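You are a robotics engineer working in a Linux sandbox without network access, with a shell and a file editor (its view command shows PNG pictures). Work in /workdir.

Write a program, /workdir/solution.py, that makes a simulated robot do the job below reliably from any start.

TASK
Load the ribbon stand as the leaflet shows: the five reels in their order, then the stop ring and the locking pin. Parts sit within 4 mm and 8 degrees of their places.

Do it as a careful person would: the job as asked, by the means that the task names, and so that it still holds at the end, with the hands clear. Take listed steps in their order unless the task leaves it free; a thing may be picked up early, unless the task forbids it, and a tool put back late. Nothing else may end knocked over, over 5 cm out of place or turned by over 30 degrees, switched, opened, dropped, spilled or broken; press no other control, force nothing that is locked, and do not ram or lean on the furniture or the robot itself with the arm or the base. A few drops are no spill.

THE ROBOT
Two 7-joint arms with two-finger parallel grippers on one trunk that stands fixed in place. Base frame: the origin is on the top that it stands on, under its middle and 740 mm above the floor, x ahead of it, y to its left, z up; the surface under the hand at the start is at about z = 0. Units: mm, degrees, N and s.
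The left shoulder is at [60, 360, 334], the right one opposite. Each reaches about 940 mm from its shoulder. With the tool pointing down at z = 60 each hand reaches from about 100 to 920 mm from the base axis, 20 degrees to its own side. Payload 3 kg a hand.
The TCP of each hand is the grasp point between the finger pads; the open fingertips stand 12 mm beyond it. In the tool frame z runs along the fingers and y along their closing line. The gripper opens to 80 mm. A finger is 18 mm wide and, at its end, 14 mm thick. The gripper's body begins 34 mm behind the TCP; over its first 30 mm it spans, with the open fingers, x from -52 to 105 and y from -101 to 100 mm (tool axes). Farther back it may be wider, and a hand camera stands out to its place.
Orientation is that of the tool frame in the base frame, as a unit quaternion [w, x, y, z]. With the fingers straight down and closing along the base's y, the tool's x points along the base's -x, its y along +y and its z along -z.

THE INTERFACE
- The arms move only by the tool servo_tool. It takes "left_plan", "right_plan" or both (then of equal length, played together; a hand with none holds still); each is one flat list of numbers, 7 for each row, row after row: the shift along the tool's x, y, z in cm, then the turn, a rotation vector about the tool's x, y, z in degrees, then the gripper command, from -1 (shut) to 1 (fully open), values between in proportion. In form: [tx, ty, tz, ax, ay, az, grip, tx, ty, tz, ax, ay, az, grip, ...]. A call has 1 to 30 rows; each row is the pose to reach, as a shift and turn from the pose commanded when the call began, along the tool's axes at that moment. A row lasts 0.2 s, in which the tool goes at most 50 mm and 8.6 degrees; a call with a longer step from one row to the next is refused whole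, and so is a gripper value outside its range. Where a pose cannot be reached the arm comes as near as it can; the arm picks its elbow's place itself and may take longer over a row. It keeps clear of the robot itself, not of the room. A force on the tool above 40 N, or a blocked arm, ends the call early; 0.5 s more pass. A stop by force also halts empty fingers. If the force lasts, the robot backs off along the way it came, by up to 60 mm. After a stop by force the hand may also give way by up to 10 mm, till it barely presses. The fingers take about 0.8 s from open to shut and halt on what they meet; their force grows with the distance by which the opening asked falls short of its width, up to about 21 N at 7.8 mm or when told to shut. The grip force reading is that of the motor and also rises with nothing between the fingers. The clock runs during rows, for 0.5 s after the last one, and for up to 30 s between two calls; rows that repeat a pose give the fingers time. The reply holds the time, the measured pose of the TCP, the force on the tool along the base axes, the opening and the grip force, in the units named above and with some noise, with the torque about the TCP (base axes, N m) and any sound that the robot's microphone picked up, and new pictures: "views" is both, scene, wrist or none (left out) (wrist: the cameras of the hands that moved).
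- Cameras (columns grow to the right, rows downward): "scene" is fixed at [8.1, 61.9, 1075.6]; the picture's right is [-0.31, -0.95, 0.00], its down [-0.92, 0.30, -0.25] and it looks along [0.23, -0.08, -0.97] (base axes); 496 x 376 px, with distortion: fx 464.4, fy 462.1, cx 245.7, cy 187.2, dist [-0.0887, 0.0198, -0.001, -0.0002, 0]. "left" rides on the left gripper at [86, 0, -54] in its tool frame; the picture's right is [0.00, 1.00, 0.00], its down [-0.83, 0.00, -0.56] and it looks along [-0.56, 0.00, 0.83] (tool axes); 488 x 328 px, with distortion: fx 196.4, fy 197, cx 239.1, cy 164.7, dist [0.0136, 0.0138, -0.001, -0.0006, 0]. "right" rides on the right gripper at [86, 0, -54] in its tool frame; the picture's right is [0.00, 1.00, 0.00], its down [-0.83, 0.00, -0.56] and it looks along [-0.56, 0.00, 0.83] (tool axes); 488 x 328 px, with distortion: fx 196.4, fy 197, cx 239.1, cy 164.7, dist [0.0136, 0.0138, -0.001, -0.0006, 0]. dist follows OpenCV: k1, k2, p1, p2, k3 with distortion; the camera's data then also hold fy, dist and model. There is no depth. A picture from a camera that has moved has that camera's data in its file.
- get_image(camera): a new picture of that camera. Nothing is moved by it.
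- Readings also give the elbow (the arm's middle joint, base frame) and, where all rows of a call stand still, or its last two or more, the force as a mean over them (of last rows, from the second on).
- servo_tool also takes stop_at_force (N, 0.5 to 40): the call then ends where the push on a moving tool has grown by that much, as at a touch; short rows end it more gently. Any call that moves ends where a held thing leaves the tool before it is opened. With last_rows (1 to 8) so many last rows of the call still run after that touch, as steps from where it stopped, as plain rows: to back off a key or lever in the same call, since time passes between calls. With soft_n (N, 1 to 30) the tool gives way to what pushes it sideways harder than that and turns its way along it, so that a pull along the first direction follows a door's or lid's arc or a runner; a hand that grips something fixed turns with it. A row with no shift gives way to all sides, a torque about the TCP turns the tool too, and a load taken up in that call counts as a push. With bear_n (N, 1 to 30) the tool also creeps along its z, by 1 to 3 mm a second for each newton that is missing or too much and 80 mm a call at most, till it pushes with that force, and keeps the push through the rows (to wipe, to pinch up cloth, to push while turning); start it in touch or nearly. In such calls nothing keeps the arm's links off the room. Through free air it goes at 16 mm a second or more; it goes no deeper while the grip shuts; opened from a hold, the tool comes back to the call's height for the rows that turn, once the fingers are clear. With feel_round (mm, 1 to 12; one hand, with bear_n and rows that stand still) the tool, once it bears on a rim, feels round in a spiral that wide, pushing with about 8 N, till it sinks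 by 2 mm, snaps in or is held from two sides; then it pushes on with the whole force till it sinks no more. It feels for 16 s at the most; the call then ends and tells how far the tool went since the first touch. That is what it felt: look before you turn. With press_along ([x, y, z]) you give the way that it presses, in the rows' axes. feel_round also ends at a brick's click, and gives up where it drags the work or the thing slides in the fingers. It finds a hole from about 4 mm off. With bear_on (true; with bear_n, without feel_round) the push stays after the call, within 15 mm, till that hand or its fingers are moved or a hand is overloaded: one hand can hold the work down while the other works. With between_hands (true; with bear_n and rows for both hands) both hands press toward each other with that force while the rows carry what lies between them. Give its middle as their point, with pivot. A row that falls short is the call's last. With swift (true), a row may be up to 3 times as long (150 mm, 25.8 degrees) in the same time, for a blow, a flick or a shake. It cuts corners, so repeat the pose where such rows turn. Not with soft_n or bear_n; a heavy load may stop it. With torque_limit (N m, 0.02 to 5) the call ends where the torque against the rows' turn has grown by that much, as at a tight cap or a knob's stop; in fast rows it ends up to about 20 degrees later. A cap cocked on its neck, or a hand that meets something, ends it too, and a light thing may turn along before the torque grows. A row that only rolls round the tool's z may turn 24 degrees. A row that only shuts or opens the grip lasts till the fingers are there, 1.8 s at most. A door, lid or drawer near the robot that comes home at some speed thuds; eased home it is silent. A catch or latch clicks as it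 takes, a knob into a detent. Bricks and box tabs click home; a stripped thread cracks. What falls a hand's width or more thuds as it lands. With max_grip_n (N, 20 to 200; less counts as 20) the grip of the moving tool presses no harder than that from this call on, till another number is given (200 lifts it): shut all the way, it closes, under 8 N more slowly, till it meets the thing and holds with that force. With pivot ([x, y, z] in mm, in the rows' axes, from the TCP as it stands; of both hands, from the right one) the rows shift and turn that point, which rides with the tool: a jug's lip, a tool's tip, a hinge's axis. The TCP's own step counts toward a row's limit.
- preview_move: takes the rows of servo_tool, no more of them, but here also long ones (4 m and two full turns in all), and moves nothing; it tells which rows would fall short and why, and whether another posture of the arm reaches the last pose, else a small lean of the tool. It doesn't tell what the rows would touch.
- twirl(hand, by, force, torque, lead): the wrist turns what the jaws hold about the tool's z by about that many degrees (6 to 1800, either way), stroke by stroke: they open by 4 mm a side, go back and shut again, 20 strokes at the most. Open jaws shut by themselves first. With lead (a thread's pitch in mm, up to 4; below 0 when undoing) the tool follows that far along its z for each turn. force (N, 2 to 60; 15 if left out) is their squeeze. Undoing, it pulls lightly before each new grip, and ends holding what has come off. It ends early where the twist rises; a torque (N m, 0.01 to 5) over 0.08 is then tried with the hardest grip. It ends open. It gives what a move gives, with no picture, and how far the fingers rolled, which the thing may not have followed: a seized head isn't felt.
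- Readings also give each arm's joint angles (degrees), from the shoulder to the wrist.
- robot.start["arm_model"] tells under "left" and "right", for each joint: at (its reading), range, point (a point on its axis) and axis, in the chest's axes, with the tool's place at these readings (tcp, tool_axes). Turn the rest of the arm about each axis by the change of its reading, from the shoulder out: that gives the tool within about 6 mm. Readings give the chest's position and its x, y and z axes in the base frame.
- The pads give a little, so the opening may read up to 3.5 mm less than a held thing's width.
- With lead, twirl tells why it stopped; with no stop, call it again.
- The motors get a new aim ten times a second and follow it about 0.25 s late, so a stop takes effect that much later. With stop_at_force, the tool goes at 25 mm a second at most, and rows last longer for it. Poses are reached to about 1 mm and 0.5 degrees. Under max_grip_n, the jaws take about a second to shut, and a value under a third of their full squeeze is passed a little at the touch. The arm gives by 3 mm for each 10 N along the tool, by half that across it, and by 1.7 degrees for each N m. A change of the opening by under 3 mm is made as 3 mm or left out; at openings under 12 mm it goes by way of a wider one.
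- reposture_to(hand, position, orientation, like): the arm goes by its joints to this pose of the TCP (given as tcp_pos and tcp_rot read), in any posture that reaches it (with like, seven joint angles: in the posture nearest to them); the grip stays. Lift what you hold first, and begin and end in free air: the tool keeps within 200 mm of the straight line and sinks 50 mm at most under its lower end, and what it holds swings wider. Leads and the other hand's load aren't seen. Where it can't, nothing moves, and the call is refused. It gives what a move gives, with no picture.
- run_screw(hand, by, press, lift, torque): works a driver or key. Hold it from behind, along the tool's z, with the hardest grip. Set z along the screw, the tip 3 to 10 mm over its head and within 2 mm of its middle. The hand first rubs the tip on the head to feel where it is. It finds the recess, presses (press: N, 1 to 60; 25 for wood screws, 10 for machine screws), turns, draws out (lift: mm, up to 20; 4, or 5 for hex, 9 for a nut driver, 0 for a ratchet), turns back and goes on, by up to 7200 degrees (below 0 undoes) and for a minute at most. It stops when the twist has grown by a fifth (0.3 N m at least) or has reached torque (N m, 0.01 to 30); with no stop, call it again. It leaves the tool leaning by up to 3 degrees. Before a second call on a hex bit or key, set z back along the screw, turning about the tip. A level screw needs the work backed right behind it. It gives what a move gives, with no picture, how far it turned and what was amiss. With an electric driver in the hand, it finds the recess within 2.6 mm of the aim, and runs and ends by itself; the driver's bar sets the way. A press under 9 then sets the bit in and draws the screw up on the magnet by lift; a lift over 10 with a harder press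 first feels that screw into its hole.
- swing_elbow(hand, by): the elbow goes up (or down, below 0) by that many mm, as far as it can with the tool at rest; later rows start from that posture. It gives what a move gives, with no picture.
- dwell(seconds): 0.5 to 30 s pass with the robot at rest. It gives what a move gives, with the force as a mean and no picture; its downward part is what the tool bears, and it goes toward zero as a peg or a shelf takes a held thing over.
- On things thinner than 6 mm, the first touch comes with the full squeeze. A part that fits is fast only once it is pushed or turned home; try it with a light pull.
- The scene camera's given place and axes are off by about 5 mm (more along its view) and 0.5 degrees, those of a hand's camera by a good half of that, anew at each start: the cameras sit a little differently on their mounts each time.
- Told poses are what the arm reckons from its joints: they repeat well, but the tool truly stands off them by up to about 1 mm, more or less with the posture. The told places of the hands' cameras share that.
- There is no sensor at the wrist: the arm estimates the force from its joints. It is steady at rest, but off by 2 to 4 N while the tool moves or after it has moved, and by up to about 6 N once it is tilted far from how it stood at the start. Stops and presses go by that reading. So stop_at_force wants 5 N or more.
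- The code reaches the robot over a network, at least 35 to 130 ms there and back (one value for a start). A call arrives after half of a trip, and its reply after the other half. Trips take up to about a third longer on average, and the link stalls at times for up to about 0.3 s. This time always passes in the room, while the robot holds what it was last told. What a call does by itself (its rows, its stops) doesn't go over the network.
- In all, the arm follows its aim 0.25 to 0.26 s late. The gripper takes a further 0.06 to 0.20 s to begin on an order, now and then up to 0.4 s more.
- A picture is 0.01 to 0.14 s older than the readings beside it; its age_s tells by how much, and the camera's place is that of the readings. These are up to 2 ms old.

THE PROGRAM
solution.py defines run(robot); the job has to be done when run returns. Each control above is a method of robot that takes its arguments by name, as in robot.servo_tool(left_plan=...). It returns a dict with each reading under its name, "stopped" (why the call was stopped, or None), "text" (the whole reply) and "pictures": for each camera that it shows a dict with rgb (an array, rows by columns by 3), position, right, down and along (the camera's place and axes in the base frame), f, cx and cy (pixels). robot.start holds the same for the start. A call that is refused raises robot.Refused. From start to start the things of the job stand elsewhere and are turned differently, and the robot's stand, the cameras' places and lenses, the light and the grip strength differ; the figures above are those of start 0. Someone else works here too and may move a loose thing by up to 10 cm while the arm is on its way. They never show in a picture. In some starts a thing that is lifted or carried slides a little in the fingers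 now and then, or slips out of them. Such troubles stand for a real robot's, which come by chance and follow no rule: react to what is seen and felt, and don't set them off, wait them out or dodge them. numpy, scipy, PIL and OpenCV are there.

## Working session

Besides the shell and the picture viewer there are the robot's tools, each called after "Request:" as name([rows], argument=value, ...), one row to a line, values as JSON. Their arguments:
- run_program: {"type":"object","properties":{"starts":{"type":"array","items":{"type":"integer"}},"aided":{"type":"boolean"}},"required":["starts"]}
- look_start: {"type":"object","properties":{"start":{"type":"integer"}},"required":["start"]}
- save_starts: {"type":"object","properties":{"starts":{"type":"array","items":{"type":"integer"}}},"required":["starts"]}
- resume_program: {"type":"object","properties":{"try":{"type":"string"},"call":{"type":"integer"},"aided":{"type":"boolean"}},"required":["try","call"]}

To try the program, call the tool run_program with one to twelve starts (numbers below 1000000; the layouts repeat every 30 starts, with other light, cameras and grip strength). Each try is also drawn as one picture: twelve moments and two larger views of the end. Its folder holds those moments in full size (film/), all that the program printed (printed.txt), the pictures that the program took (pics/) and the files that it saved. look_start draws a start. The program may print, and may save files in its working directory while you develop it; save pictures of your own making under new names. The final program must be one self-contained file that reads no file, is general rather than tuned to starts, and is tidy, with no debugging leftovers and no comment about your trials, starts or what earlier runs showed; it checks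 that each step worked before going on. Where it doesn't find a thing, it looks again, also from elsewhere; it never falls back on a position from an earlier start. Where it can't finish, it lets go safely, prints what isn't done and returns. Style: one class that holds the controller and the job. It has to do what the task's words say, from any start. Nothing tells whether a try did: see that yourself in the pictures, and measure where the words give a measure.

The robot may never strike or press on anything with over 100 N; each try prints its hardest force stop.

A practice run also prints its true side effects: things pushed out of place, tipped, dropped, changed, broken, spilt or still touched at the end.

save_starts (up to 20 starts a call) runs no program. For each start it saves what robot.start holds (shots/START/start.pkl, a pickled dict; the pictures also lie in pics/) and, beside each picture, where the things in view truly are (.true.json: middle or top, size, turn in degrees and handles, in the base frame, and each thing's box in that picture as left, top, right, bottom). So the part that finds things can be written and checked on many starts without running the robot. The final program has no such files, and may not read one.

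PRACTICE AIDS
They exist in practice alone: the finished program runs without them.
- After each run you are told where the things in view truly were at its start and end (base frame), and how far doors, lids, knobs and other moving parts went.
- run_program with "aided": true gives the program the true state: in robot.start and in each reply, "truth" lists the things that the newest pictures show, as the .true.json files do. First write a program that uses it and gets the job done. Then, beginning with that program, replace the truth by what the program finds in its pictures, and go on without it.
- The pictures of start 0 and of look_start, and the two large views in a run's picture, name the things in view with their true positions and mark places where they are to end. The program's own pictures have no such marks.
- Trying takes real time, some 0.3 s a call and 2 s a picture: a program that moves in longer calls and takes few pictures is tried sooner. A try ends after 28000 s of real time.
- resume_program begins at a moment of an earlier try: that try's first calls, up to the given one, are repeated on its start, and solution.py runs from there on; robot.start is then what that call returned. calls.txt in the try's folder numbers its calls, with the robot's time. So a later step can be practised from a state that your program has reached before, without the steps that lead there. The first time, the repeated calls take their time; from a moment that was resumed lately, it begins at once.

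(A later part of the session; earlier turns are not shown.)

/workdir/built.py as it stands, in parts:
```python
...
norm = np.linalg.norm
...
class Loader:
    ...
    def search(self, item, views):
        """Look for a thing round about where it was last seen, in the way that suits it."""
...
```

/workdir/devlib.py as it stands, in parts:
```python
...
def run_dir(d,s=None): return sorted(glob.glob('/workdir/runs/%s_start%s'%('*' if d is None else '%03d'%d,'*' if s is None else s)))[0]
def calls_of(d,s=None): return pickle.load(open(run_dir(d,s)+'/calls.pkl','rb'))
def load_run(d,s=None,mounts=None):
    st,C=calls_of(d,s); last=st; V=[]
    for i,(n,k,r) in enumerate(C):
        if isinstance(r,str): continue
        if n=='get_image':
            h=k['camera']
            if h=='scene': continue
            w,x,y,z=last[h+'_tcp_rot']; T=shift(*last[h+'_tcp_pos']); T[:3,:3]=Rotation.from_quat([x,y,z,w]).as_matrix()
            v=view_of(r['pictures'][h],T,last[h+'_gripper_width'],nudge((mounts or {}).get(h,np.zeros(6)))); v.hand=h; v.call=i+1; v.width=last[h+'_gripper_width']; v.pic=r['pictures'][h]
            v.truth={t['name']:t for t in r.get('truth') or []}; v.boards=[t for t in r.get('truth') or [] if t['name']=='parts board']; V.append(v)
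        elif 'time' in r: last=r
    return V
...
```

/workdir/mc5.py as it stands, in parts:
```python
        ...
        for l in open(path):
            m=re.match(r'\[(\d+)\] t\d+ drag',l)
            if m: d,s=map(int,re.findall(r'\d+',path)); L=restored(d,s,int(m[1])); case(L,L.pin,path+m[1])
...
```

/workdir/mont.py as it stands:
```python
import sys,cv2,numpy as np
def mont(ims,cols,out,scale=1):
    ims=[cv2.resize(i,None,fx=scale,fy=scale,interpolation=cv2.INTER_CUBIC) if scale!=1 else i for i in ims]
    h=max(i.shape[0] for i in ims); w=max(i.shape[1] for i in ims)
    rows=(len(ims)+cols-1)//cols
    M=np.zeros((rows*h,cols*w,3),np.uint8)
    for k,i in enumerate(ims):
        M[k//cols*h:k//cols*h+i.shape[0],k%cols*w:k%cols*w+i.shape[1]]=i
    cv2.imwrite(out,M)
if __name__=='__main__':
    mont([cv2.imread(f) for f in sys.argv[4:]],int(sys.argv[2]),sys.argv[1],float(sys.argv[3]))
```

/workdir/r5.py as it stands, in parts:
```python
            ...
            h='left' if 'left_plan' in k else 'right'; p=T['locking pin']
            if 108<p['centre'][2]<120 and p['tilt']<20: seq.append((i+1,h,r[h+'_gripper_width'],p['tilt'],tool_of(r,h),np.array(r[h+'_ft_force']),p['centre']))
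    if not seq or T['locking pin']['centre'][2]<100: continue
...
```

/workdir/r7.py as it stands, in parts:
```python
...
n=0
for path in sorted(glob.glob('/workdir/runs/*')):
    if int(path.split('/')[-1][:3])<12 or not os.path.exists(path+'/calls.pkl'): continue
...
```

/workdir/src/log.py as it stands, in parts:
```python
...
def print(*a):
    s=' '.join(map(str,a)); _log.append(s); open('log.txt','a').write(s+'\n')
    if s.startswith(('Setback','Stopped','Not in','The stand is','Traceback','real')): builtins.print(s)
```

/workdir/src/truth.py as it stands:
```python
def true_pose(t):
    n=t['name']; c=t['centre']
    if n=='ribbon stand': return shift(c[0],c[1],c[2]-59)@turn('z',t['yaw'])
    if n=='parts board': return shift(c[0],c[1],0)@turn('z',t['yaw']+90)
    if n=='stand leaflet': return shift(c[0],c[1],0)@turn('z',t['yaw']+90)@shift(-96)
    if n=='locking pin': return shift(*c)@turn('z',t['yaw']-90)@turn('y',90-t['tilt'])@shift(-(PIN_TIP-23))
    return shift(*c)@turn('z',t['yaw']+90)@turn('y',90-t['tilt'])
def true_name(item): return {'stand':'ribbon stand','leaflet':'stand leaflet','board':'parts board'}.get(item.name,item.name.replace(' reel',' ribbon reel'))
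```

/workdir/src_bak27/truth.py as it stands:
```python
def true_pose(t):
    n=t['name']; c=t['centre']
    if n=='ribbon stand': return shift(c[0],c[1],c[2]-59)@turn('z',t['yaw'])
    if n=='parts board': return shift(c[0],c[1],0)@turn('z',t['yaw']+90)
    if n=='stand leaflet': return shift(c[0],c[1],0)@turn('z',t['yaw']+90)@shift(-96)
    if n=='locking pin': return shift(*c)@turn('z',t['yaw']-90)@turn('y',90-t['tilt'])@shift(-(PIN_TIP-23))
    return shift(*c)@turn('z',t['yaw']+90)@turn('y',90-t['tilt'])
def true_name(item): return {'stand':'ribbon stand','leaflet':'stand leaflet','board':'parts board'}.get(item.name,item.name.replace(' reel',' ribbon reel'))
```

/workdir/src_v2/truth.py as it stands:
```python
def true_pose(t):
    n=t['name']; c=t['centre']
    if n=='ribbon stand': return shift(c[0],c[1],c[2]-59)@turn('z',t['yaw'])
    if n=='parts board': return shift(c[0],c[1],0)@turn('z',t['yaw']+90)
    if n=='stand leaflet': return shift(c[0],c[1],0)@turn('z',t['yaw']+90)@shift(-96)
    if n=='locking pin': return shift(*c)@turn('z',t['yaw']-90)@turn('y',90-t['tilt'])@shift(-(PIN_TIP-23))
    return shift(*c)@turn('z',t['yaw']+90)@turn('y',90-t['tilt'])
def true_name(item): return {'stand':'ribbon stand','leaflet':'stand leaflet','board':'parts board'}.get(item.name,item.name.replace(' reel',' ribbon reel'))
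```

```bash
cd /workdir; grep -v "furn \(leaflet\|board\)\|loose\* \(gold\|green\|pink\|blue\|stop\|lock\)" runs/031_start98/log.txt | cut -c1-210 | sed 's/area [0-9]* \[[^]]*\]//' | head -120
```

```text
[4] t6 survey
   [13] furn* leaflet n4 share 0.80 ratio 0.73 
   [13] furn* board n4 share 0.99 ratio 0.89 
   [13] furn* board n4 share 0.86 ratio 0.85 
   [13] furn* stand n4 share 0.91 ratio 0.75  ERR[-0.9 -1.6  1.6] yaw -0.3
   [13] loose* red reel n4 share 0.79 ratio 0.44  ERR[-3.   0.7  4.7] tilt 90.0/90
[13] t16 pick red reel left cost 2.5 key [12  0] open 72 tool z [ 0.2 -2.1 -9.8]
   [17] loose red reel n1 share 0.93 ratio 0.67  d[-2.3 -2.5 -4.  -0.   0.1 -0.5] ERR[-0.2 -1.4  0.7] tilt 90.0/90
   [17] furn stand n1 share 0.82 ratio 0.63  d[ 0.6 -4.8 -0.   0.1  0.   0. ] ERR[ 0.6  2.8 -0. ] yaw -0.3
   [19] loose red reel n2 share 0.93 ratio 0.66  d[ 0.   0.3 -0.3 -0.   0.1  0.1] ERR[-0.5 -1.3  0.4] tilt 89.9/90
   [21] loose red reel n3 share 0.91 ratio 0.54  d[-0.   0.1  0.2 -0.  -0.   0.1] ERR[-0.7 -1.4  0.5] tilt 89.9/90
[26] t59 hang red reel left cost 0.7
  [29] stopped: stopped (left hand): the held thing left the tool; the commanded pose is now the measured one
Setback: the red reel slipped out of the fingers.
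[30] t66 survey
   [41] furn stand n4 share 0.73 ratio 0.62  d[-0.6 -0.1 -0.   0.1  0.   0.1] ERR[-0.1 -1.8 -0. ] yaw -0.3
   [41] loose* red reel n4 share 0.68 ratio 0.32  ERR[-0.8 -2.3  0.2] tilt 0.1/180
[41] t81 drag red reel left cost 8.0 key [243.8 -15. ] open 13 tool z [ 1.1  2.3 -9.7]
   [46] loose red reel n1 share 1.00 ratio 0.54  d[-0.7  0.4  2.1  0.   0.1  0. ] ERR[-0.8 -0.1  0.9] tilt 0.0/180
   [46] furn stand n1 share 0.96 ratio 0.53  d[ 0.7 -2.4  0.7 -0.1 -0.  -0. ] ERR[0.1 0.4 0.7] yaw -0.3
   [48] loose red reel n2 share 1.00 ratio 0.53  d[-0.5 -0.1 -0.  -0.  -0.  -0. ] ERR[-0.8 -0.1  1.5] tilt 0.0/180
   [50] loose red reel n3 share 0.98 ratio 0.41  d[ 0.3  0.1  0.1  0.  -0.1  0.1] ERR[-0.8 -0.2  1.1] tilt 0.2/180
   [50] loose red reel n1 share 0.91 ratio 0.16  d[ 0.6  0.1  0.2 -7.3 -0.   0.1] ERR[-0.9 -0.2  0.8] tilt 0.1/180
   [52] glide STOP left [-0.1  0.7 -8.3] force [2.  0.5 1.5]
   [53] glide ok left [ 0.4 -0.4 -0.2] force [ 2.6  2.3 -1.6]
[55] t136 drag red reel left cost 9.4 key [180.4 -15. ] open 13 tool z [-0.   2.6 -9.7]
   [58] loose red reel n1 share 0.21 ratio -0.23  REJECTED
   [58] loose red reel n1 share 0.12 ratio -0.32  REJECTED
   [58] loose* red reel n1 share 1.00 ratio 0.50  ERR[-1.5  0.4  1.3] tilt 0.0/180
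Setback: the red reel has moved.
[58] t168 drag red reel left cost 10.5 key [253.1 -30. ] open 13 tool z [ 1.5  4.8 -8.7]
   [61] loose red reel n1 share 1.00 ratio 0.52  d[ 0.   0.2 -0.2  0.   0.   0. ] ERR[-1.6  0.6  1.3] tilt 0.0/180
   [63] loose red reel n2 share 1.00 ratio 0.51  d[ 0.  -0.1  0.3  0.  -0.   0. ] ERR[-1.3  0.6  1.3] tilt 0.0/180
   [65] loose red reel n3 share 0.99 ratio 0.48  d[-0.2 -0.1  0.1  0.   0.   0. ] ERR[-1.1  0.5  1.5] tilt 0.0/180
   [67] glide STOP left [ 0.3  0.5 -7.7] force [ 2.4  1.7 -1. ]
   [68] glide ok left [-0.2 -0.3  0.5] force [1.6 2.5 1.2]
[70] t221 drag red reel left cost 11.0 key [185.   0.] open 13 tool z [ -0.  -0. -10.]
   [74] loose red reel n1 share 0.17 ratio -0.46  REJECTED
   [74] loose red reel n1 share 0.17 ratio -0.46  REJECTED
   [74] loose* red reel n1 share 0.97 ratio 0.47  ERR[-0.1 -1.7  0.8] tilt 0.1/180
Setback: the red reel has moved.
[74] t257 drag red reel left cost 11.6 key [-107.6  -30. ] open 13 tool z [ 1.5  4.8 -8.7]
   [77] loose red reel n1 share 1.00 ratio 0.52  d[-0.5 -1.6 -1.3  0.   0.1  0. ] ERR[-1.2 -0.1  1.3] tilt 0.0/180
   [79] loose red reel n2 share 1.00 ratio 0.51  d[ 0.   0.1  0.1  0.  -0.   0. ] ERR[-1.1  0.1  1.3] tilt 0.0/180
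   [81] loose red reel n3 share 0.99 ratio 0.51  d[ 0.2 -0.  -0.  -0.   0.1 -0. ] ERR[-1.1  0.1  1.2] tilt 0.0/180
   [83] glide STOP left [-0.4  0.6 -8.6] force [1.4 0.5 1.5]
   [84] glide ok left [ 0.2 -1.4 -0.1] force [ 2.1  2.6 -0.6]
[86] t311 drag red reel left cost 11.0 key [182.5 -15. ] open 13 tool z [-0.1  2.6 -9.7]
   [89] loose red reel n1 share 0.20 ratio -0.26  REJECTED
   [89] loose red reel n1 share 0.20 ratio -0.26  REJECTED
   [89] loose* red reel n1 share 1.00 ratio 0.50  ERR[-1.5  0.5  1.3] tilt 0.0/180
Setback: the red reel has moved.
[89] t343 drag red reel left cost 11.0 key [241.8 -15. ] open 13 tool z [ 1.2  2.3 -9.7]
   [92] loose red reel n1 share 0.99 ratio 0.54  d[0.1 0.1 0.3 0.  0.  0. ] ERR[-1.2  0.6  1.1] tilt 0.0/180
   [94] loose red reel n2 share 0.99 ratio 0.54  d[ 0.3 -0.2 -0.   0.   0.   0. ] ERR[-1.   0.7  0.8] tilt 0.0/180
   [96] loose red reel n3 share 0.97 ratio 0.39  d[ 0.1  0.   0.  -0.  -0.2 -0. ] ERR[-1.   0.7  0.8] tilt 0.2/180
   [96] loose red reel n1 share 0.83 ratio 0.06  REJECTED
   [96] loose* red reel n1 share 0.48 ratio 0.41  ERR[  7.5 132.    1.7] tilt 44.7/180
Setback: the red reel has moved.
[98] t386 pick red reel right cost 6.5 key [270 -50] open 73 tool z [-7.3 -2.4 -6.4]
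   [104] loose red reel n1 share 0.38 ratio -0.31  REJECTED
   [104] loose red reel n1 share 0.38 ratio -0.31  REJECTED
   [104] loose* red reel n1 share 0.86 ratio 0.25  ERR[-0.8 -0.8  0.4] tilt 0.1/180
Setback: the red reel has moved.
[104] t426 drag red reel left cost 10.7 key [262.8 -30. ] open 13 tool z [ 0.6  5.  -8.7]
   [110] loose red reel n1 share 1.00 ratio 0.52  d[-0.8  1.  -1.1 -0.   0.1 -0. ] ERR[-1.5  0.5  1.2] tilt 0.0/180
   [112] loose red reel n2 share 1.00 ratio 0.51  d[-0.1  0.1  0.2  0.  -0.   0. ] ERR[-1.3  0.5  1.3] tilt 0.0/180
   [114] loose red reel n3 share 0.99 ratio 0.47  d[ 0.3  0.1  0.1 -0.   0.  -0.2] ERR[-1.2  0.6  1. ] tilt 0.2/180
   [116] glide STOP left [-0.1  0.9 -7.9] force [0.3 0.8 0. ]
   [117] glide ok left [ 1.  -0.7 -0.4] force [0.8 1.2 0.5]
[119] t484 drag red reel left cost 13.2 key [195.9 -30. ] open 13 tool z [-1.4  4.8 -8.7]
   [122] loose red reel n1 share 0.23 ratio -0.25  REJECTED
   [122] loose red reel n1 share 0.18 ratio -0.24  REJECTED
   [122] loose* red reel n1 share 1.00 ratio 0.50  ERR[-1.3 -0.3  1.1] tilt 0.1/180
Setback: the red reel has moved.
[122] t516 drag red reel left cost 18.7 key [175. -45.] open 13 tool z [ 0.6  7.  -7.1]
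   [125] loose red reel n1 share 1.00 ratio 0.44  d[-0.2  0.2  0.3  0.  -0.   0. ] ERR[-1.4  0.   1.3] tilt 0.1/180
   [127] loose red reel n2 share 0.98 ratio 0.48  d[ 0.4 -0.3 -0.1 -0.  -0.1 -0. ] ERR[-1.1 -0.2  0.9] tilt 0.2/180
   [129] loose red reel n3 share 0.99 ratio 0.49  d[-0.1 -0.2 -0.   0.  -0.   0. ] ERR[-0.9 -0.2  1. ] tilt 0.2/180
   [131] glide STOP left [ 0.   0.3 -8.2] force [1.5 1.8 0.9]
   [132] glide ok left [-0.3  0.4  0.1] force [ 1.8  0.4 -0.3]
[134] t567 drag red reel left cost 18.7 key [267.2 -45. ] open 13 tool z [ 0.3  7.1 -7.1]
   [138] loose red reel n1 share 0.97 ratio 0.48  d[  -0.5  -15.3    6.4 -117.8    0.1    0.2] ERR[-0.8 -0.5  1.6] tilt 0.0/180
Setback: the red reel has moved.
[138] t601 drag red reel left cost 15.8 key [246.2 -15. ] open 13 tool z [ 1.   2.4 -9.7]
   [143] loose red reel n1 share 0.99 ratio 0.52  d[ 0.4 -0.7  0.2  0.   0.   0. ] ERR[-0.2 -0.2  1.2] tilt 0.0/180
   [145] loose red reel n2 share 0.99 ratio 0.53  d[ 0.  0.  0. -0. -0. -0.] ERR[-0.2 -0.1  1.2] tilt 0.0/180
   [147] loose red reel n3 share 0.97 ratio 0.43  d[ 0.2 -0.  -0.1 -0.   0.2 -0. ] ERR[-0.3 -0.2  1. ] tilt 0.1/180
   [149] glide STOP left [-0.1 -0.5 -8.8] force [0.  1.6 0. ]
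   [150] glide ok left [-0.4  0.   0.5] force [ 0.6  2.4 -0.3]
[152] t655 drag red reel left cost 18.0 key [226.8   0. ] open 13 tool z [ -0.   0. -10.]
   [155] loose red reel n1 share 0.29 ratio -0.27  REJECTED
   [155] loose red reel n1 share 0.29 ratio -0.27  REJECTED
   [155] loose* red reel n1 share 0.96 ratio 0.44  ERR[-0.7 -2.4  1. ] tilt 0.2/180
Setback: the red reel has moved.
[155] t690 drag red reel left cost 18.1 key [-99.1 -30. ] open 13 tool z [ 0.8  4.9 -8.7]
   [159] loose red reel n1 share 1.00 ratio 0.51  d[-0.4 -1.  -1.9 -0.   0.2 -0. ] ERR[-0.8 -0.2  1.4] tilt 0.0/180
Setback: there is no room for the fingers round the red reel.
[159] t726 drag red reel left cost 19.7 key [-92.2 -45. ] open 13 tool z [ 0.3  7.1 -7.1]
   [162] loose red reel n1 share 1.00 ratio 0.49  d[ 0.2 -0.2  0.2 -0.   0.1 -0. ] ERR[-1.2 -0.2  1.2] tilt 0.1/180
   [164] loose red reel n2 share 0.99 ratio 0.49  d[ 0.2 -0.3 -0.4 -0.  -0.  -0. ] ERR[-0.9 -0.7  1. ] tilt 0.2/180
   [166] loose red reel n3 share 0.99 ratio 0.51  d[ 0.3 -0.1  0.3 -0.   0.1 -0. ] ERR[-0.7 -0.4  0.6] tilt 0.1/180
   [168] glide STOP left [ 0.4  0.2 -8.3] force [ 0.9  4.4 -1.4]
   [169] glide ok left [-0.2 -1.1 -0.2] force [ 0.5  1.7 -1.4]
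[171] t777 drag red reel left cost 19.7 key [182.8 -30. ] open 13 tool z [-0.2  5.  -8.7]
   [176] loose red reel n1 share 0.30 ratio -0.26  REJECTED
   [176] loose red reel n1 share 0.29 ratio -0.28  REJECTED
   [176] loose* red reel n1 share 1.00 ratio 0.49  ERR[-1.6 -0.4  1.4] tilt 0.0/180
Setback: the red reel has moved.
[176] t812 drag red reel left cost 19.4 key [269.8 -45. ] open 13 tool z [ 0.   7.1 -7.1]
   [179] loose red reel n1 share 1.00 ratio 0.49  d[ 0.2 -0.2  0.2 -0.  -0.1 -0. ] ERR[-1.4 -0.2  1.2] tilt 0.1/180
   [181] loose red reel n2 share 0.99 ratio 0.49  d[ 0.1 -0.  -0.3 -0.  -0.2 -0. ] ERR[-1.4 -0.5  1.2] tilt 0.3/180
   [183] loose red reel n3 share 1.00 ratio 0.49  d[ 0.2 -0.1  0.2  0.   0.   0. ] ERR[-1.3 -0.3  1. ] tilt 0.2/180
   [185] glide STOP left [ 0.   0.2 -8.8] force [1.1 1.7 1.1]
   [186] glide ok left [ 0.1 -1.   0.7] force [ 1.1  2.2 -1.6]
  [188] text: ['left hand out of reach, approached as far as the arm can: row 4 (row 4: the arm is stretched; short by 11.0 mm and 0.0 degrees)']
[189] t864 drag red reel left cost 19.8 key [225.8   0. ] open 13 tool z [ -0.   0. -10.]
   [194] loose red reel n1 share 0.28 ratio -0.24  REJECTED
   [194] loose red reel n1 share 0.25 ratio -0.28  REJECTED
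   [194] loose* red reel n1 share 0.97 ratio 0.44  ERR[-0.6 -1.4  1.2] tilt 0.2/180
```

View /workdir/runs/031_start98/film.png

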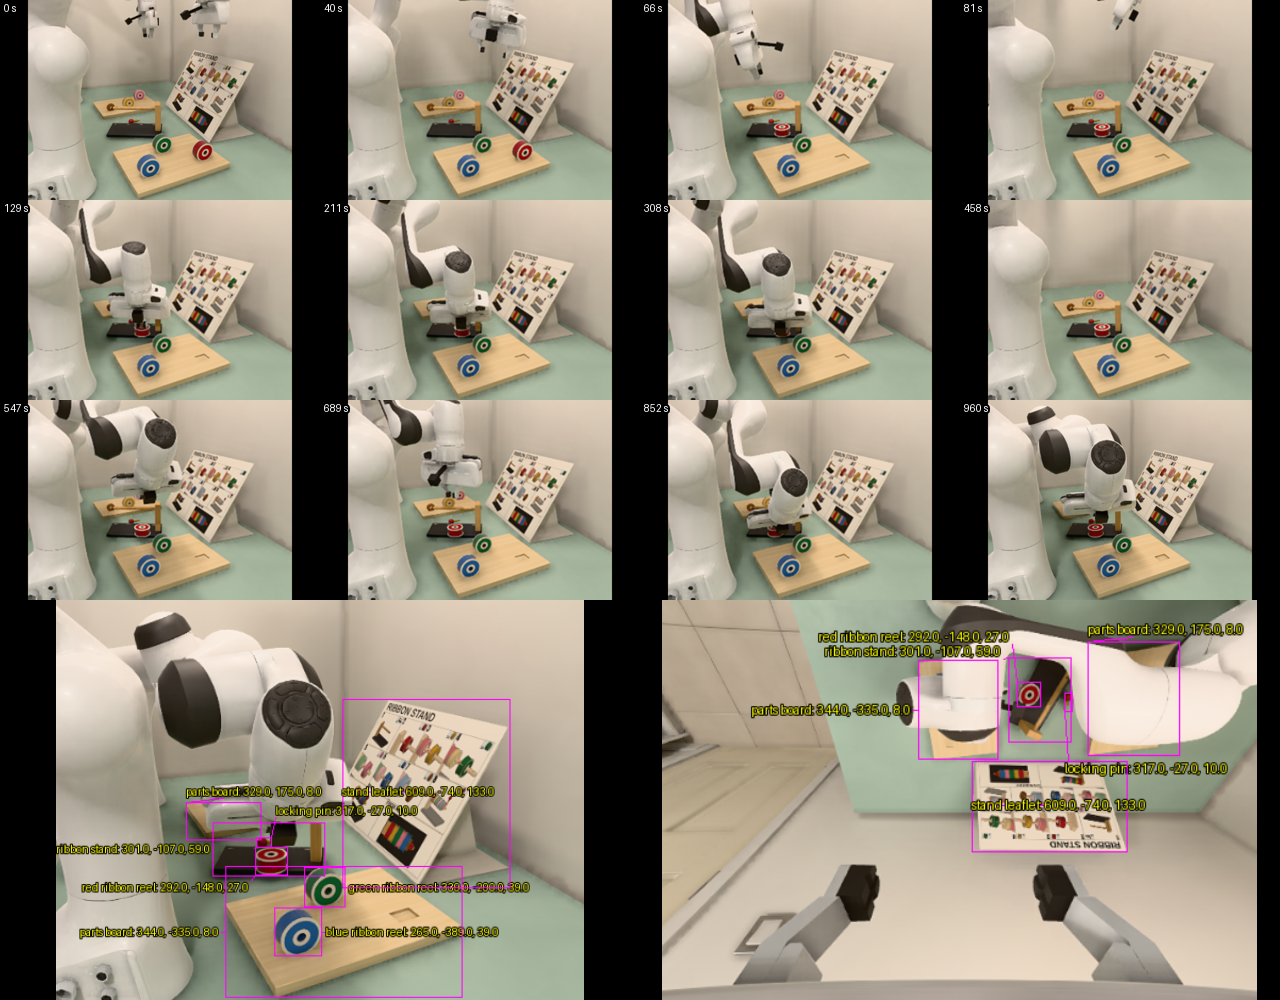

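```bash
cd /workdir && cat > u1.py <<'E'
from devlib import *
import re
np.set_printoptions(suppress=True,linewidth=200,precision=1)
for path in sorted(glob.glob('/workdir/runs/*')):
    n=int(path.split('/')[-1][:3])
    if n not in eval(sys.argv[1]) or not os.path.exists(path+'/calls.pkl'): continue
    st,C=pickle.load(open(path+'/calls.pkl','rb')); T={}; H=[]
    for nme,k,r in C:
        if not isinstance(r,str):
            for t in r.get('truth') or []: T[t['name']]=t
        H.append(dict(T))
    lines=open(path+'/log.txt').read().splitlines(); heads=[(i,l) for i,l in enumerate(lines) if l.startswith('[')]
    for (i,l),(j,l2) in zip(heads,heads[1:]):
        if ' drag ' not in l: continue
        g=[x for x in lines[i:j] if 'glide' in x]
        if len(g)<2: continue
        a=int(re.search(r'\[(\d+)\]',g[-2]).group(1)); b=int(re.search(r'\[(\d+)\]',g[-1]).group(1))
        hand='left' if ' left ' in l else 'right'; name=true_name(Record(name=re.search('drag (.*) (left|right)',l).group(1)))
        p0,p1,p2=[np.array(C[c-1][2][hand+'_tcp_pos']) for c in (a-1,a,b)]
        t0,t1=H[a-2][name],H[min(b+6,len(H)-1)][name]
        ax=true_pose(t0)[:3,0]; pull=(p2-p1)[:2]
        ang=np.degrees(np.arccos(np.clip(ax[:2]@pull/norm(pull)/max(norm(ax[:2]),1e-6),-1,1)))
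        print(path[-11:],name[:4],l.split('key')[1].split('open')[0],'sank %.1f'%(p0-p1)[2],'pull',p2-p1,'ang %.0f'%ang,'moved',np.subtract(t1['centre'],t0['centre']),'yaw',t0['yaw'],t1['yaw'],'F',np.array(C[a-1][2][hand+'_ft_force']),np.array(C[b-1][2][hand+'_ft_force']),'STOP' if 'STOP' in g[-1] else '')
E
python3 u1.py "range(20,32)"
```

```text
021_start30 lock  [0 0]  sank 5.4 pull [-0.1 39.8  2.6] ang 90 moved [ 0. 22.  0.] yaw -90.0 0.0 F [-0.5  0.   1.3] [ 0.2 -1.   3.1] 
021_start34 lock  [0 0]  sank 3.6 pull [ 37.8 -13.9   0.2] ang 101 moved [ 38. -11.   0.] yaw 171.0 172.0 F [-2.7  1.5  1.8] [-1.3  1.8  0.6] 
021_start51 lock  [0 0]  sank 2.3 pull [38.7 -6.4  0.4] ang 99 moved [24. -4.  0.] yaw 180.0 0.0 F [ 1.2 -0.4  3.5] [-0.1  1.2  4. ] 
023_start37 lock  [0 0]  sank 5.0 pull [ 9.  39.2  2.2] ang 97 moved [ 7. 19.  0.] yaw -96.0 83.0 F [-0.2 -0.1  0.1] [-1.7 -0.4  3.4] 
023_start43 lock  [180 -15]  sank 4.3 pull [27.7 84.7  0.4] ang 89 moved [14. 28.  0.] yaw 73.0 -115.0 F [-0.6  0.4  1.7] [-1.  -1.1 -0.8] 
023_start47 lock  [180   0]  sank 4.2 pull [ 13.7 -38.1   0.6] ang 85 moved [  8. -17.   2.] yaw -65.0 -159.0 F [0.5 0.3 2.1] [-2.8 -1.3  8. ] 
025_start60 lock  [0 0]  sank 3.0 pull [-1.4 39.1 -0.9] ang 88 moved [-1. 43.  0.] yaw -90.0 90.0 F [ 2.7 -0.1  5.6] [ 3.  -2.8  2.7] 
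025_start64 lock  [0 0]  sank 3.6 pull [ 37.8 -12.1   0.7] ang 99 moved [ 35. -12.   0.] yaw 171.0 169.0 F [-0.1 -0.3  2.5] [-1.9  1.7  4.9] 
025_start66 lock  [270   0]  sank 2.7 pull [40.2 -4.4  0. ] ang 178 moved [36. -4.  0.] yaw -94.0 -95.0 F [-0.7 -1.4 -0.3] [-1.7  0.3  4.6] 
025_start67 lock  [0 0]  sank 5.0 pull [ 4.4 39.9  2.2] ang 90 moved [ 3. 20.  0.] yaw -96.0 84.0 F [-0.2 -0.4  2. ] [ 0.5 -2.5  3.9] 
026_start79 lock  [90  0]  sank 3.9 pull [20.4 87.2  0.4] ang 3 moved [ 4. 14.  0.] yaw 170.0 166.0 F [-1.7 -0.7  1. ] [-0.5 -0.7  0.2] 
026_start79 lock  [90  0]  sank 4.7 pull [ 8.6 38.5  0. ] ang 1 moved [ 8. 38.  0.] yaw 166.0 170.0 F [-0.6 -1.5  2.8] [ 0.  -4.2  0.9] 
026_start81 lock  [0 0]  sank 4.2 pull [39.4 -7.3  2.1] ang 100 moved [15. -6.  0.] yaw 180.0 180.0 F [ 1.7 -1.2  0.7] [-1.3  1.9  3. ] 
026_start81 lock  [0 0]  sank 5.1 pull [39.7  2.6  0.5] ang 86 moved [40.  0.  0.] yaw 180.0 -91.0 F [ 0.9 -1.2  1.4] [-1.4  0.1  0.4] 
027_start77 lock  [180   0]  sank 4.2 pull [ 14.7 -37.3   1.8] ang 87 moved [ 12. -27.   2.] yaw -65.0 111.0 F [0.8 0.4 5.2] [-1.  -0.4  7.9] 
027_start90 lock  [0 0]  sank 5.3 pull [ 0.1 38.9  2.4] ang 90 moved [ 0. 14.  0.] yaw -90.0 -90.0 F [1.4 0.5 2.6] [1.  0.6 3.7] 
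027_start90 lock  [0 0]  sank 3.3 pull [ 0.1 39.9  0.2] ang 90 moved [ 0. 30.  0.] yaw -90.0 90.0 F [0.6 1.4 4. ] [-0.5  1.2  6. ] 
029_start89 red   [145.5 -60. ]  sank 4.6 pull [-33.1  21.8   0.5] ang 90 moved [-20.  20.  -4.] yaw -5.0 -7.0 F [ 2.3 -1.1  2.3] [ 0.8 -2.7  9.8] 
31_start103 blue  [-83.8 -15. ]  sank 3.6 pull [  4.4 -39.    0.1] ang 90 moved [  3. -16.   0.] yaw 137.0 136.0 F [-4.1  0.2  1. ] [-2.7  1.6  3. ] 
31_start103 blue  [-93.3   0. ]  sank 3.1 pull [ -4.2 -64.1  -0.4] ang 90 moved [ -3. -48.   0.] yaw 136.0 136.0 F [ 0.2 -0.2 -2.2] [-0.8  3.8  2.2] 
31_start107 stop  [ 71.7 -15. ]  sank 3.2 pull [12.6 37.3  0. ] ang 90 moved [11. 30.  0.] yaw 44.0 44.0 F [ 2.1 -0.4  2.4] [-0.2 -1.8  3.8] 
31_start109 lock  [51.2  0. ]  sank 4.9 pull [55.8 70.5  0.2] ang 28 moved [1. 3. 0.] yaw 170.0 170.0 F [-2.1 -0.4  0.9] [-0.1 -1.5  1.1] 
31_start109 lock  [51.  0.]  sank 3.3 pull [55.9 69.6  0. ] ang 29 moved [38. 23.  0.] yaw 170.0 -12.0 F [-0.4  0.5  4.3] [2.4 0.  0.7] 
31_start111 lock  [46.1  0. ]  sank 2.9 pull [62.2 64.8  0.7] ang 44 moved [23. 27.  0.] yaw 180.0 -8.0 F [-0.4 -0.9  1.5] [-1.2  0.2 -1.6] 
31_start111 lock  [35.9  0. ]  sank 2.8 pull [52.3 37.8  0.2] ang 134 moved [  3. -26.   0.] yaw -8.0 -107.0 F [-1.2  0.1  1.1] [-0.8 -1.5 -0.8] 
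31_start112 lock  [147.2  15. ]  sank 5.4 pull [-56.1  34.7  -0.2] ang 95 moved [-27.   3.   1.] yaw -27.0 -25.0 F [ 0.  -1.2  2.7] [ 0.  -2.4  0. ] 
31_start120 lock  [119.3   0. ]  sank 3.7 pull [-43.8  77.9  -0.4] ang 61 moved [-19.  33.   0.] yaw -90.0 101.0 F [ 0.7 -1.4  1.8] [-1.8 -0.6  0.6] 
031_start94 lock  [24.9  0. ]  sank 3.4 pull [80.9 38.1  0.8] ang 56 moved [26. 10.  0.] yaw 171.0 -5.0 F [0.4 1.  2.5] [0.8 0.  0.8] 
031_start97 lock  [43.1  0. ]  sank 1.7 pull [65.5 61.5  0.1] ang 131 moved [32. 18.  0.] yaw -96.0 73.0 F [-0.6  3.5  2.3] [-1.5  0.4 -0.8] 
031_start98 red   [243.8 -15. ]  sank 3.7 pull [-18.1 -35.5  -0.8] ang 90 moved [ 0. -1.  0.] yaw 155.0 155.0 F [2.  0.5 1.5] [ 2.6  2.3 -1.6] 
031_start98 red   [253.1 -30. ]  sank 4.3 pull [-18.7 -61.9  -1.5] ang 90 moved [0. 0. 0.] yaw 155.0 154.0 F [ 2.4  1.7 -1. ] [1.6 2.5 1.2] 
031_start98 red   [-107.6  -30. ]  sank 3.4 pull [-12.3 -36.7  -0.9] ang 90 moved [ 0. -1.  0.] yaw 154.0 154.0 F [1.4 0.5 1.5] [ 2.1  2.6 -0.6] 
031_start98 red   [262.8 -30. ]  sank 4.1 pull [ -6.  -39.   -0.6] ang 90 moved [0. 0. 0.] yaw 154.0 154.0 F [0.3 0.8 0. ] [0.8 1.2 0.5] 
031_start98 red   [175. -45.]  sank 3.8 pull [-39.5   3.1  -1.1] ang 90 moved [-24.   9.   0.] yaw 154.0 150.0 F [1.5 1.8 0.9] [ 1.8  0.4 -0.3] 
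031_start98 red   [246.2 -15. ]  sank 3.2 pull [-15.7 -36.6  -1.5] ang 90 moved [0. 0. 0.] yaw 150.0 150.0 F [0.  1.6 0. ] [ 0.6  2.4 -0.3] 
031_start98 red   [-92.2 -45. ]  sank 3.7 pull [ -1.4 -38.9  -0.8] ang 90 moved [ 1. -1.  0.] yaw 150.0 151.0 F [ 0.9  4.4 -1.4] [ 0.5  1.7 -1.4] 
031_start98 red   [269.8 -45. ]  sank 3.2 pull [ -0.3 -39.   -1.7] ang 90 moved [ 0. -1.  0.] yaw 151.0 151.0 F [1.1 1.7 1.1] [ 1.1  2.2 -1.6] 
031_start98 red   [-97.2 -45. ]  sank 3.3 pull [ -5.4 -38.5  -1.6] ang 90 moved [0. 0. 0.] yaw 151.0 151.0 F [ 1.7  2.5 -0.4] [ 0.7  2.6 -1.2] 
```

```bash
cd /workdir && cat > lg.sh <<'E'
#!/bin/bash
# lg.sh run start from_regex
awk -v pat="$3" 'f||$0~pat{f=1;print}' runs/$(printf %03d $1)_start$2/log.txt | grep -v "furn \(leaflet\|board\)" | sed 's/area [0-9]* \[[^]]*\]//; s/share //; s/ratio //; s/  */ /g' | cut -c1-170
E
chmod +x lg.sh; ./lg.sh 31 93 "pick locking" | head -90
```

```text
[251] t453 pick locking pin right cost 7.5 key [ 0 20] open 35 tool z [-3. -1.6 -9.4]
 [258] loose locking pin n1 0.83 0.90 d[ 2.7 -0.8 -0.1 -0. 0. 0.1] ERR[-0.3 0. -0.4] tilt 90.0/90
 [260] loose locking pin n2 0.90 0.82 d[ 1.4 0. 0.5 -0. -0.1 0.2] ERR[0.9 0.7 0.1] tilt 90.1/90
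 [262] loose locking pin n3 0.83 0.69 d[ 0.3 -0.1 0.2 0. 0.1 0.2] ERR[1.2 0.8 0.2] tilt 90.0/90
[267] t510 set_down
 [271] glide STOP left [ 0. -0.2 -10.6] force [-1.9 -1.6 1.9]
[271] t527 release
[275] t532 pick locking pin left cost 9.8 key [40 0] open 36 tool z [-4.5 -4.6 -7.7]
 [282] loose locking pin n1 0.95 0.92 d[-0. 0.8 -0.6 0. 0. 1.6] ERR[-0.7 -2.1 -0.4] tilt 90.0/90
 [284] loose locking pin n2 0.87 0.97 d[-0.7 0.1 -0. 0. -0. -1.1] ERR[-0.3 -1.5 -0.4] tilt 90.0/90
 [286] loose locking pin n3 0.74 0.94 d[-0.6 -0.4 3. -0. 0.1 -0.3] ERR[-0.2 -0.7 2.5] tilt 89.9/90
[291] t560 insert_pin left cost 1.4
 [296] held locking pin n1 0.65 0.77 d[ 2.4 0.2 3.5 0. 0.1 -0.4] ERR[ 4.7 -1.5 0.3] tilt 0.4/1
 [296] furn stand n1 0.90 0.87 d[ 0.1 -0.2 0.7 -0. 0. -0.1] ERR[ 0.5 -0.2 0.7] yaw -0.5
 [298] held locking pin n1 0.63 0.79 d[ 1.3 -0. -0.9 0. -1.6 0.4] ERR[ 4.5 -0.9 -1.5] tilt 1.5/1
 [298] furn stand n2 0.87 0.85 d[-0.6 0.2 0.9 0.1 0.2 0. ] ERR[ 0.9 -0.2 0.9] yaw -0.5
 [300] held locking pin n1 0.71 0.78 d[-0.1 -0. -0.3 0. 0.2 -0. ] ERR[ 3.5 -1.1 -1.3] tilt 0.2/1
 [300] furn stand n3 0.83 0.83 d[ 0.2 0.2 0.9 0.1 0.1 -0.3] ERR[ 0.8 -0.5 0.9] yaw -0.8
 [302] glide STOP left [ 0.4 -0.4 -13. ] force [1.3 2. 1.8]
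 [305] glide STOP left [ -0.2 0.8 -13.7] force [ 1.2 0.9 -0.4]
 [308] glide STOP left [ 0.2 0.3 -13.1] force [ 2.3 -0.3 0.4]
 [311] glide STOP left [ -0. 0.7 -13.6] force [2.1 0.1 2. ]
 [314] glide STOP left [ 0.2 -0.7 -11.4] force [2.3 0.6 0.2]
 [317] glide STOP left [ 0.3 0.5 -13.2] force [ 1.7 -0.7 2.5]
 [320] glide STOP left [ -0.4 -0. -13.7] force [ 2.8 -0.5 0.8]
 [323] glide STOP left [ -0.4 -0.1 -12.7] force [0. 1. 1.2]
 [326] glide STOP left [ -0.2 -0.3 -13.6] force [0.5 0.5 1.6]
Setback: the pin did not go into its hole.
[329] t612 insert_pin left cost 1.6
 [331] held locking pin n1 0.70 0.83 d[-0.1 0. -0.4 -0. 0.7 -0.3] ERR[ 3.7 -0.8 -0.8] tilt 0.8/1
 [331] furn stand n1 0.90 0.84 d[ 0.2 -0.5 0.6 -0. 0. 0.3] ERR[ 0.6 -0.1 0.6] yaw -0.5
 [333] held locking pin n1 0.66 0.79 d[ 0.2 -0. 0.6 -0. -0.8 0.1] ERR[ 4.2 -1.7 -1.2] tilt 1.0/0
 [333] furn stand n2 0.86 0.84 d[-0.5 0.3 0.9 0. 0.3 -0.2] ERR[ 0.9 -0.3 0.9] yaw -0.7
 [335] held locking pin n1 0.77 0.80 d[-0. 0. -0. -0. -0. -0.1] ERR[ 3.8 -1.7 -1. ] tilt 0.3/1
 [335] furn stand n3 0.88 0.80 d[0. 0.1 0.8 0.1 0.3 0. ] ERR[ 0.9 -0.3 0.8] yaw -0.7
 [337] glide STOP left [ 0.1 0.1 -13.2] force [2. 1.2 1.3]
 [340] glide STOP left [ 0.2 -0.5 -13.6] force [2.1 1. 1.2]
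 [343] glide STOP left [ 0.7 0.5 -13.1] force [1.5 0.6 1.5]
 [346] glide STOP left [ 0.1 0.3 -13.7] force [ 1.7 -0.9 2.2]
 [349] glide STOP left [ 0.5 -0.7 -10.4] force [1.7 1. 1.1]
 [352] glide STOP left [ 0. -0.3 -13.1] force [1.1 1.8 1.7]
 [355] glide STOP left [ -0.4 0.1 -13.9] force [3.1 1.1 1.8]
 [358] glide STOP left [ 0.1 -0.2 -12.3] force [1.3 0.1 1.5]
 [361] glide STOP left [ -0.2 0. -13.4] force [ 1. -0.5 1.1]
Setback: the pin did not go into its hole.
[364] t657 insert_pin left cost 2.4
 [366] held locking pin n1 0.69 0.84 d[-0.2 0. -0.7 -0. 0.9 -0.1] ERR[ 4. -1. -0.9] tilt 0.8/1
 [366] furn stand n1 0.94 0.87 d[ 0.4 -0. 0.6 -0. 0. 0.1] ERR[ 0.8 -0.5 0.6] yaw -0.6
 [368] held locking pin n1 0.62 0.80 d[ 0.2 -0. 0.8 -0. -0.9 0.1] ERR[ 4.3 -1.5 -1.3] tilt 1.1/1
 [368] furn stand n2 0.85 0.89 d[-0.3 -0.1 0.7 0. 0.2 -0.3] ERR[ 0.9 -0.4 0.7] yaw -0.9
 [370] held locking pin n1 0.64 0.79 d[ 0. -0. 0.1 -0. -0.4 0.1] ERR[ 4.1 -1.2 -1.6] tilt 0.7/1
 [370] furn stand n3 0.86 0.86 d[-0. 0.1 0.8 0.1 0.2 0.2] ERR[ 0.9 -0.4 0.8] yaw -0.7
 [372] glide STOP left [ 0.1 -0.2 -13.1] force [1.8 1. 3.3]
 [375] glide STOP left [ 0.2 0.1 -13.9] force [2.1 0.6 1.5]
 [378] glide STOP left [ 0.1 -0.2 -12.5] force [1. 2.5 0.9]
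 [381] glide STOP left [ -0.3 0.2 -14.1] force [ 0.5 1.2 -0.2]
 [384] glide STOP left [ -0. 0.2 -11.6] force [2.4 0.4 0.7]
 [387] glide STOP left [ -0.3 0.4 -13.4] force [ 1.8 0.1 -0.4]
 [390] glide STOP left [ -0.2 0.2 -14. ] force [ 1.8 -0.1 1. ]
 [393] glide STOP left [ -0.1 -0.5 -11.7] force [1. 1.4 1. ]
 [396] glide STOP left [ 0.2 -0.2 -13.4] force [2.1 1.9 1.5]
Setback: the pin did not go into its hole.
[399] t702 insert_pin left cost 2.5
 [401] held locking pin n1 0.67 0.84 d[ 0.8 -0.1 -1.6 0. 1.8 0.1] ERR[ 2.3 -1.2 -0.6] tilt 1.8/1
 [401] furn stand n1 0.92 0.99 d[ 0.1 -0.2 0.7 0. 0. 0.2] ERR[ 0.9 -0.2 0.7] yaw -0.5
 [403] held locking pin n1 0.65 0.85 d[-0.1 0. -0.1 0. 0.8 0.1] ERR[ 2.2 -0.7 -0.3] tilt 0.9/1
 [403] furn stand n2 0.91 0.99 d[-0. 0.3 0.7 0.2 0.1 -0.3] ERR[ 0.9 -0.4 0.7] yaw -0.7
 [405] held locking pin n1 0.67 0.85 d[-0.1 0. -0.2 0. 0.5 -0.1] ERR[ 2.6 -1. -0.3] tilt 0.3/2
 [405] furn stand n3 0.85 0.97 d[-0.3 0. 0.8 0.1 0.2 0.1] ERR[ 1.1 -0.4 0.8] yaw -0.6
 [407] glide STOP left [-0.1 0.4 -6.4] force [ 2. -1.1 1.4]
[407] t713 release
[411] t717 push_home locking pin
 [414] furn stand n1 0.86 0.78 d[ 0.7 -0. -0. -0.1 -0.1 0.3] ERR[ 1. -0.8 -0. ] yaw -0.3
 [414] rod locking pin n1 0.96 0.93 seat[ 0.3 -3.6 0.2 0. -0.2 6.7] ERR[ 0.8 -0.9 -0.7] tilt 6.6/6
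[414] t721 clear_away
The stand is loaded.
real 1325 cpu 211 calls 416 pics 68
```

```bash
cd /workdir && ./lg.sh 31 111 "drag locking" | grep -v "furn stand" | head -70; grep -n "def plan_drag" -A32 src_bak27/e_job.py; grep -n "def drag" -A14 src_bak27/g_job.py
```

```text
[237] t394 drag locking pin left cost 5.0 key [32.4 0. ] open 13 tool z [ 0. 0. -10.]
 [243] loose locking pin n1 0.62 0.79 d[-1.8 -0.2 -0.5 0. 0. -3.3] ERR[-4.3 -0.3 -0.3] tilt 90.0/90
 [245] loose locking pin n2 0.83 0.87 d[-0.7 0.1 1.4 1.3 0.2 17. ] ERR[-0.1 -0.1 1.1] tilt 90.0/90
Setback: the locking pin has moved.
[247] t441 drag locking pin left cost 5.1 key [46.1 0. ] open 13 tool z [ 0. 0. -10.]
 [250] loose locking pin n1 0.81 0.89 d[ 0.1 -0.1 0.2 0. -0.9 0.4] ERR[-0. -0.2 1.6] tilt 90.9/90
 [252] loose locking pin n2 0.86 0.89 d[ 0.2 0.4 -1. -0. 0.9 -0.3] ERR[ 0.3 -0.4 0.3] tilt 90.0/90
 [254] loose locking pin n3 0.86 0.89 d[-0.2 -0.1 0.4 -0. 0. 0.1] ERR[ 0.1 -0.2 0.7] tilt 90.0/90
 [256] glide STOP left [-0.3 0.2 -9.1] force [-0.4 -0.9 1.5]
 [257] glide ok left [ 0.3 0. -0.2] force [-1.2 0.2 -1.6]
[259] t494 pick locking pin left cost 7.1 key [45 0] open 36 tool z [ 0.1 -7.1 -7.1]
 [262] loose locking pin n1 0.00 -0.73 REJECTED
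 [262] loose locking pin n1 0.00 -0.73 REJECTED
 [262] loose* locking pin n1 1.00 0.90 ERR[ 0.1 12.5 11.9] tilt 18.7/90
Setback: the locking pin has moved.
[262] t501 pick locking pin left cost 3.1 key [90 0] open 36 tool z [-1.7 -2.7 -9.5]
 [265] loose locking pin n1 0.64 0.60 d[ -4.1 -0.4 -10.9 0. 2.2 -0.7] ERR[ 6.2 23. 12.2] tilt 16.5/90
 [267] loose locking pin n2 0.52 0.37 d[ 0.3 -0.4 -0.6 -0.7 -2.1 2.5] ERR[ 6.4 22.9 11.9] tilt 18.7/90
 [267] loose locking pin n1 0.47 0.32 d[-1.5 0.3 -5.9 -0.2 -1.4 0.1] ERR[ 9.8 27.6 12. ] tilt 17.9/90
 [269] loose locking pin n3 0.34 0.18 REJECTED
 [269] loose locking pin n1 0.42 0.16 d[ 4.9 -1. -4.6 -1.4 -20.8 2.7] ERR[ 8.7 26.6 8.3] tilt 38.7/90
Setback: the locking pin has moved.
[271] t524 pick locking pin left cost 5.2 key [90 0] open 36 tool z [-3.2 -5.4 -7.8]
 [274] loose locking pin n1 0.53 0.43 d[ 4.7 -1.4 18.8 13.7 38.5 -4.8] ERR[ 2.8 19.4 13.4] tilt 0.0/90
Setback: the locking pin has moved.
[274] t536 pick locking pin right cost 2.4 key [75 0] open 36 tool z [-1.7 1.9 -9.7]
 [281] loose locking pin n1 0.42 0.32 d[ 0.4 -5.6 -11.9 -43. 0. -0. ] ERR[ 4.4 6.4 13. ] tilt 0.0/90
Setback: there is no room for the fingers round the locking pin.
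[281] t550 pick locking pin left cost 1.3 key [90 0] open 36 tool z [ 0. -0. -10.]
 [288] loose locking pin n1 0.65 0.57 d[ -0. -6.9 -12.1 -82.7 0. 0. ] ERR[-6.9 14.5 13. ] tilt 0.0/90
 [290] loose locking pin n2 0.48 0.33 d[ 0. 0.3 5.7 -92.7 0. -0. ] ERR[-11.6 17.6 13. ] tilt 0.0/90
 [292] loose locking pin n3 0.43 0.23 d[ 1.8 0.1 1.1 0.2 -12.7 -13.8] ERR[-6.8 19.2 11.9] tilt 18.8/90
 [292] loose locking pin n1 0.26 0.27 REJECTED
 [292] loose* locking pin n1 0.89 0.90 ERR[-5.2 0.9 5.3] tilt 106.4/90
Setback: the locking pin has moved.
[294] t574 drag locking pin left cost 10.7 key [19.9 0. ] open 13 tool z [ 0. 0. -10.]
 [297] loose locking pin n1 0.79 0.89 d[ 0.1 1.8 -2.1 2.3 16.3 15.9] ERR[ 0.1 -0.8 -0.4] tilt 90.0/90
Setback: the locking pin has moved.
[297] t607 drag locking pin left cost 10.5 key [35.9 0. ] open 13 tool z [ 0. 0. -10.]
 [300] loose locking pin n1 0.88 0.92 d[ 0.3 0.2 0.4 -0.2 -6.1 -1.6] ERR[-0.1 -1. 1.4] tilt 96.1/90
 [302] loose locking pin n2 0.93 0.94 d[-0.4 -0.3 0.4 0.1 6.1 1.1] ERR[-0.1 -0.7 0.4] tilt 90.0/90
 [304] loose locking pin n3 0.90 0.94 d[-0. 0.1 -0. -0. 0. -0.2] ERR[-0.1 -0.7 0.3] tilt 90.0/90
 [306] glide STOP left [-0.6 -0.3 -9.2] force [-1.2 0.1 1.1]
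 [307] glide ok left [0.3 0.3 0.3] force [-0.8 -1.5 -0.8]
[309] t660 pick locking pin left cost 11.0 key [180 0] open 35 tool z [ 0. 0. -10.]
 [312] loose locking pin n1 0.00 -0.71 REJECTED
 [312] loose locking pin n1 0.00 -0.71 REJECTED
 [312] loose* locking pin n1 0.92 0.83 ERR[-0.1 -2.3 -0.4] tilt 90.0/90
Setback: the locking pin has moved.
[312] t693 pick locking pin left cost 11.4 key [180 0] open 35 tool z [ -0. -0. -10.]
 [315] loose locking pin n1 0.89 0.92 d[ 0.4 -1.1 0. 0. -0. -1.4] ERR[-0. -0.7 -0.4] tilt 90.0/90
 [317] loose locking pin n2 0.90 0.90 d[-0.7 -0. 0.3 0. 0. 1.6] ERR[ 0.5 -1.3 -0.1] tilt 90.0/90
 [319] loose locking pin n3 0.85 0.79 d[-0.3 0.1 0.4 0. -0.2 -0.1] ERR[ 0.8 -1.5 0.3] tilt 90.2/90
[324] t743 set_down
 [327] glide STOP left [ -0.4 -0. -10.9] force [-1. -2. -0.6]
[327] t761 release
[331] t766 pick locking pin right cost 8.6 key [45 0] open 36 tool z [-0. 7.1 -7. ]
 [337] loose locking pin n1 1.00 0.92 d[ 0.3 1.9 -0.4 0. 0.2 0.5] ERR[-0.7 -0.1 -0.4] tilt 90.0/90
 [339] loose locking pin n2 0.94 0.93 d[ 0.1 -0.5 -0. 0. 0. 0.3] ERR[-0.3 -0. -0.4] tilt 90.0/90
 [341] loose locking pin n3 0.82 0.94 d[-0.4 -0.2 2.3 0. 0. 0.2] ERR[-0.1 -0.5 1.8] tilt 90.0/90
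[346] t795 insert_pin right cost 4.8
 [350] held locking pin n1 0.80 0.79 d[ 0.3 0.1 0. -0. 2.2 0.3] ERR[-0.2 -0. -0.4] tilt 2.7/1
 [352] held locking pin n1 0.80 0.76 d[-0. 0.1 0.3 -0. 0.2 -0.3] ERR[ 0.5 0.1 -0. ] tilt 0.6/2
 [354] held locking pin n1 0.85 0.80 d[ 0. 0.1 0.2 -0. -0.3 -0.4] ERR[0.7 0.3 0.2] tilt 0.6/2
 [356] glide STOP left [-0.3 -1.3 -3.3] force [1.1 0.7 2.6]
[356] t814 release
[360] t819 push_home locking pin
 [366] rod locking pin n1 0.94 0.88 seat[ 0.8 0.1 -0.6 0. 0.8 -0.2] ERR[-0.9 -1.8 -0.7] tilt 0.7/0
[366] t832 clear_away
The stand is loaded.
374:    def plan_drag(self, pin):
375-        """The best way to set the fingertips astride a hemmed-in pin's head, and draw it to where it can be taken."""
376-        now, solids, balls, grips = pin.pose, self.room(pin), part_balls(pin, np.eye(4)), []
377-        for yaw, way in itertools.product((0, 90, 180, 270), (40, 90)) if abs(now[2, 0]) < 0.3 else ():
378-            frame = shift(*now[:3, 3]) @ turn("z", heading(now) + yaw)
379-            pull = shift(*frame[:3, 1] * way)
380-            if self.swept([now, pull @ now], balls, solids[1:]) < min(0, self.swept([now], balls, solids[1:])) - 1:
381-                continue
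382-            pin.pose = pull @ now
383-            cost = self.plan_pick(pin, self.rough_grips(pin)[:40], lambda *_: 2 + way / 40 + yaw % 180 / 90).cost
384-            pin.pose = now
385-            for pitch, side in itertools.product((0, 15, -15, 30, -30), (0, 180)):
386-                tool = frame @ shift(z=12) @ turn("y", pitch) @ DOWN @ shift(8 * np.sign(pitch), 0, -12) @ turn("z", side)
387-                low = shift(z=-3) @ tool
388-                if self.swept([low, pull @ low, raised(pull @ low, HOVER)], hand_balls(ASTRIDE), solids) > 1:
389-                    grips.append(Record(cost=cost + abs(pitch) / 15, key=(yaw, pitch), frame=now, tool=tool,
390-                                        span=ASTRIDE - 16, pull=pull))
391-        return self.plan_pick(pin, grips, lambda hand, grip, held: self.posture_for(hand, [grip.pull @ grip.tool])[0])
25:    def drag(self, pin, plan):
26-        """Roll the pin along between the fingertips, from where they first touch it."""
27-        self.close_in(pin, plan)
28-        if not self.glide(shift(z=-12) @ self.tool(), TOUCH, stride=1):
29-            raise RuntimeError("the fingertips did not meet the pin")
30-        start = self.tool()
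31-        self.glide(plan.grip.pull @ shift(z=0.5) @ start, TOUCH + 4, stride=2)
32-        pin.pose = shift(*(self.tool() - start)[:2, 3]) @ pin.pose
33-        self.way_out = shift(z=30) @ self.tool()
34-        self.withdraw()
35-
36-    def pick(self, part, plan):
37-        """Take a part and lift it."""
38-        frame = self.close_in(part, plan)
39-        opening = self.openings[self.hand]
```

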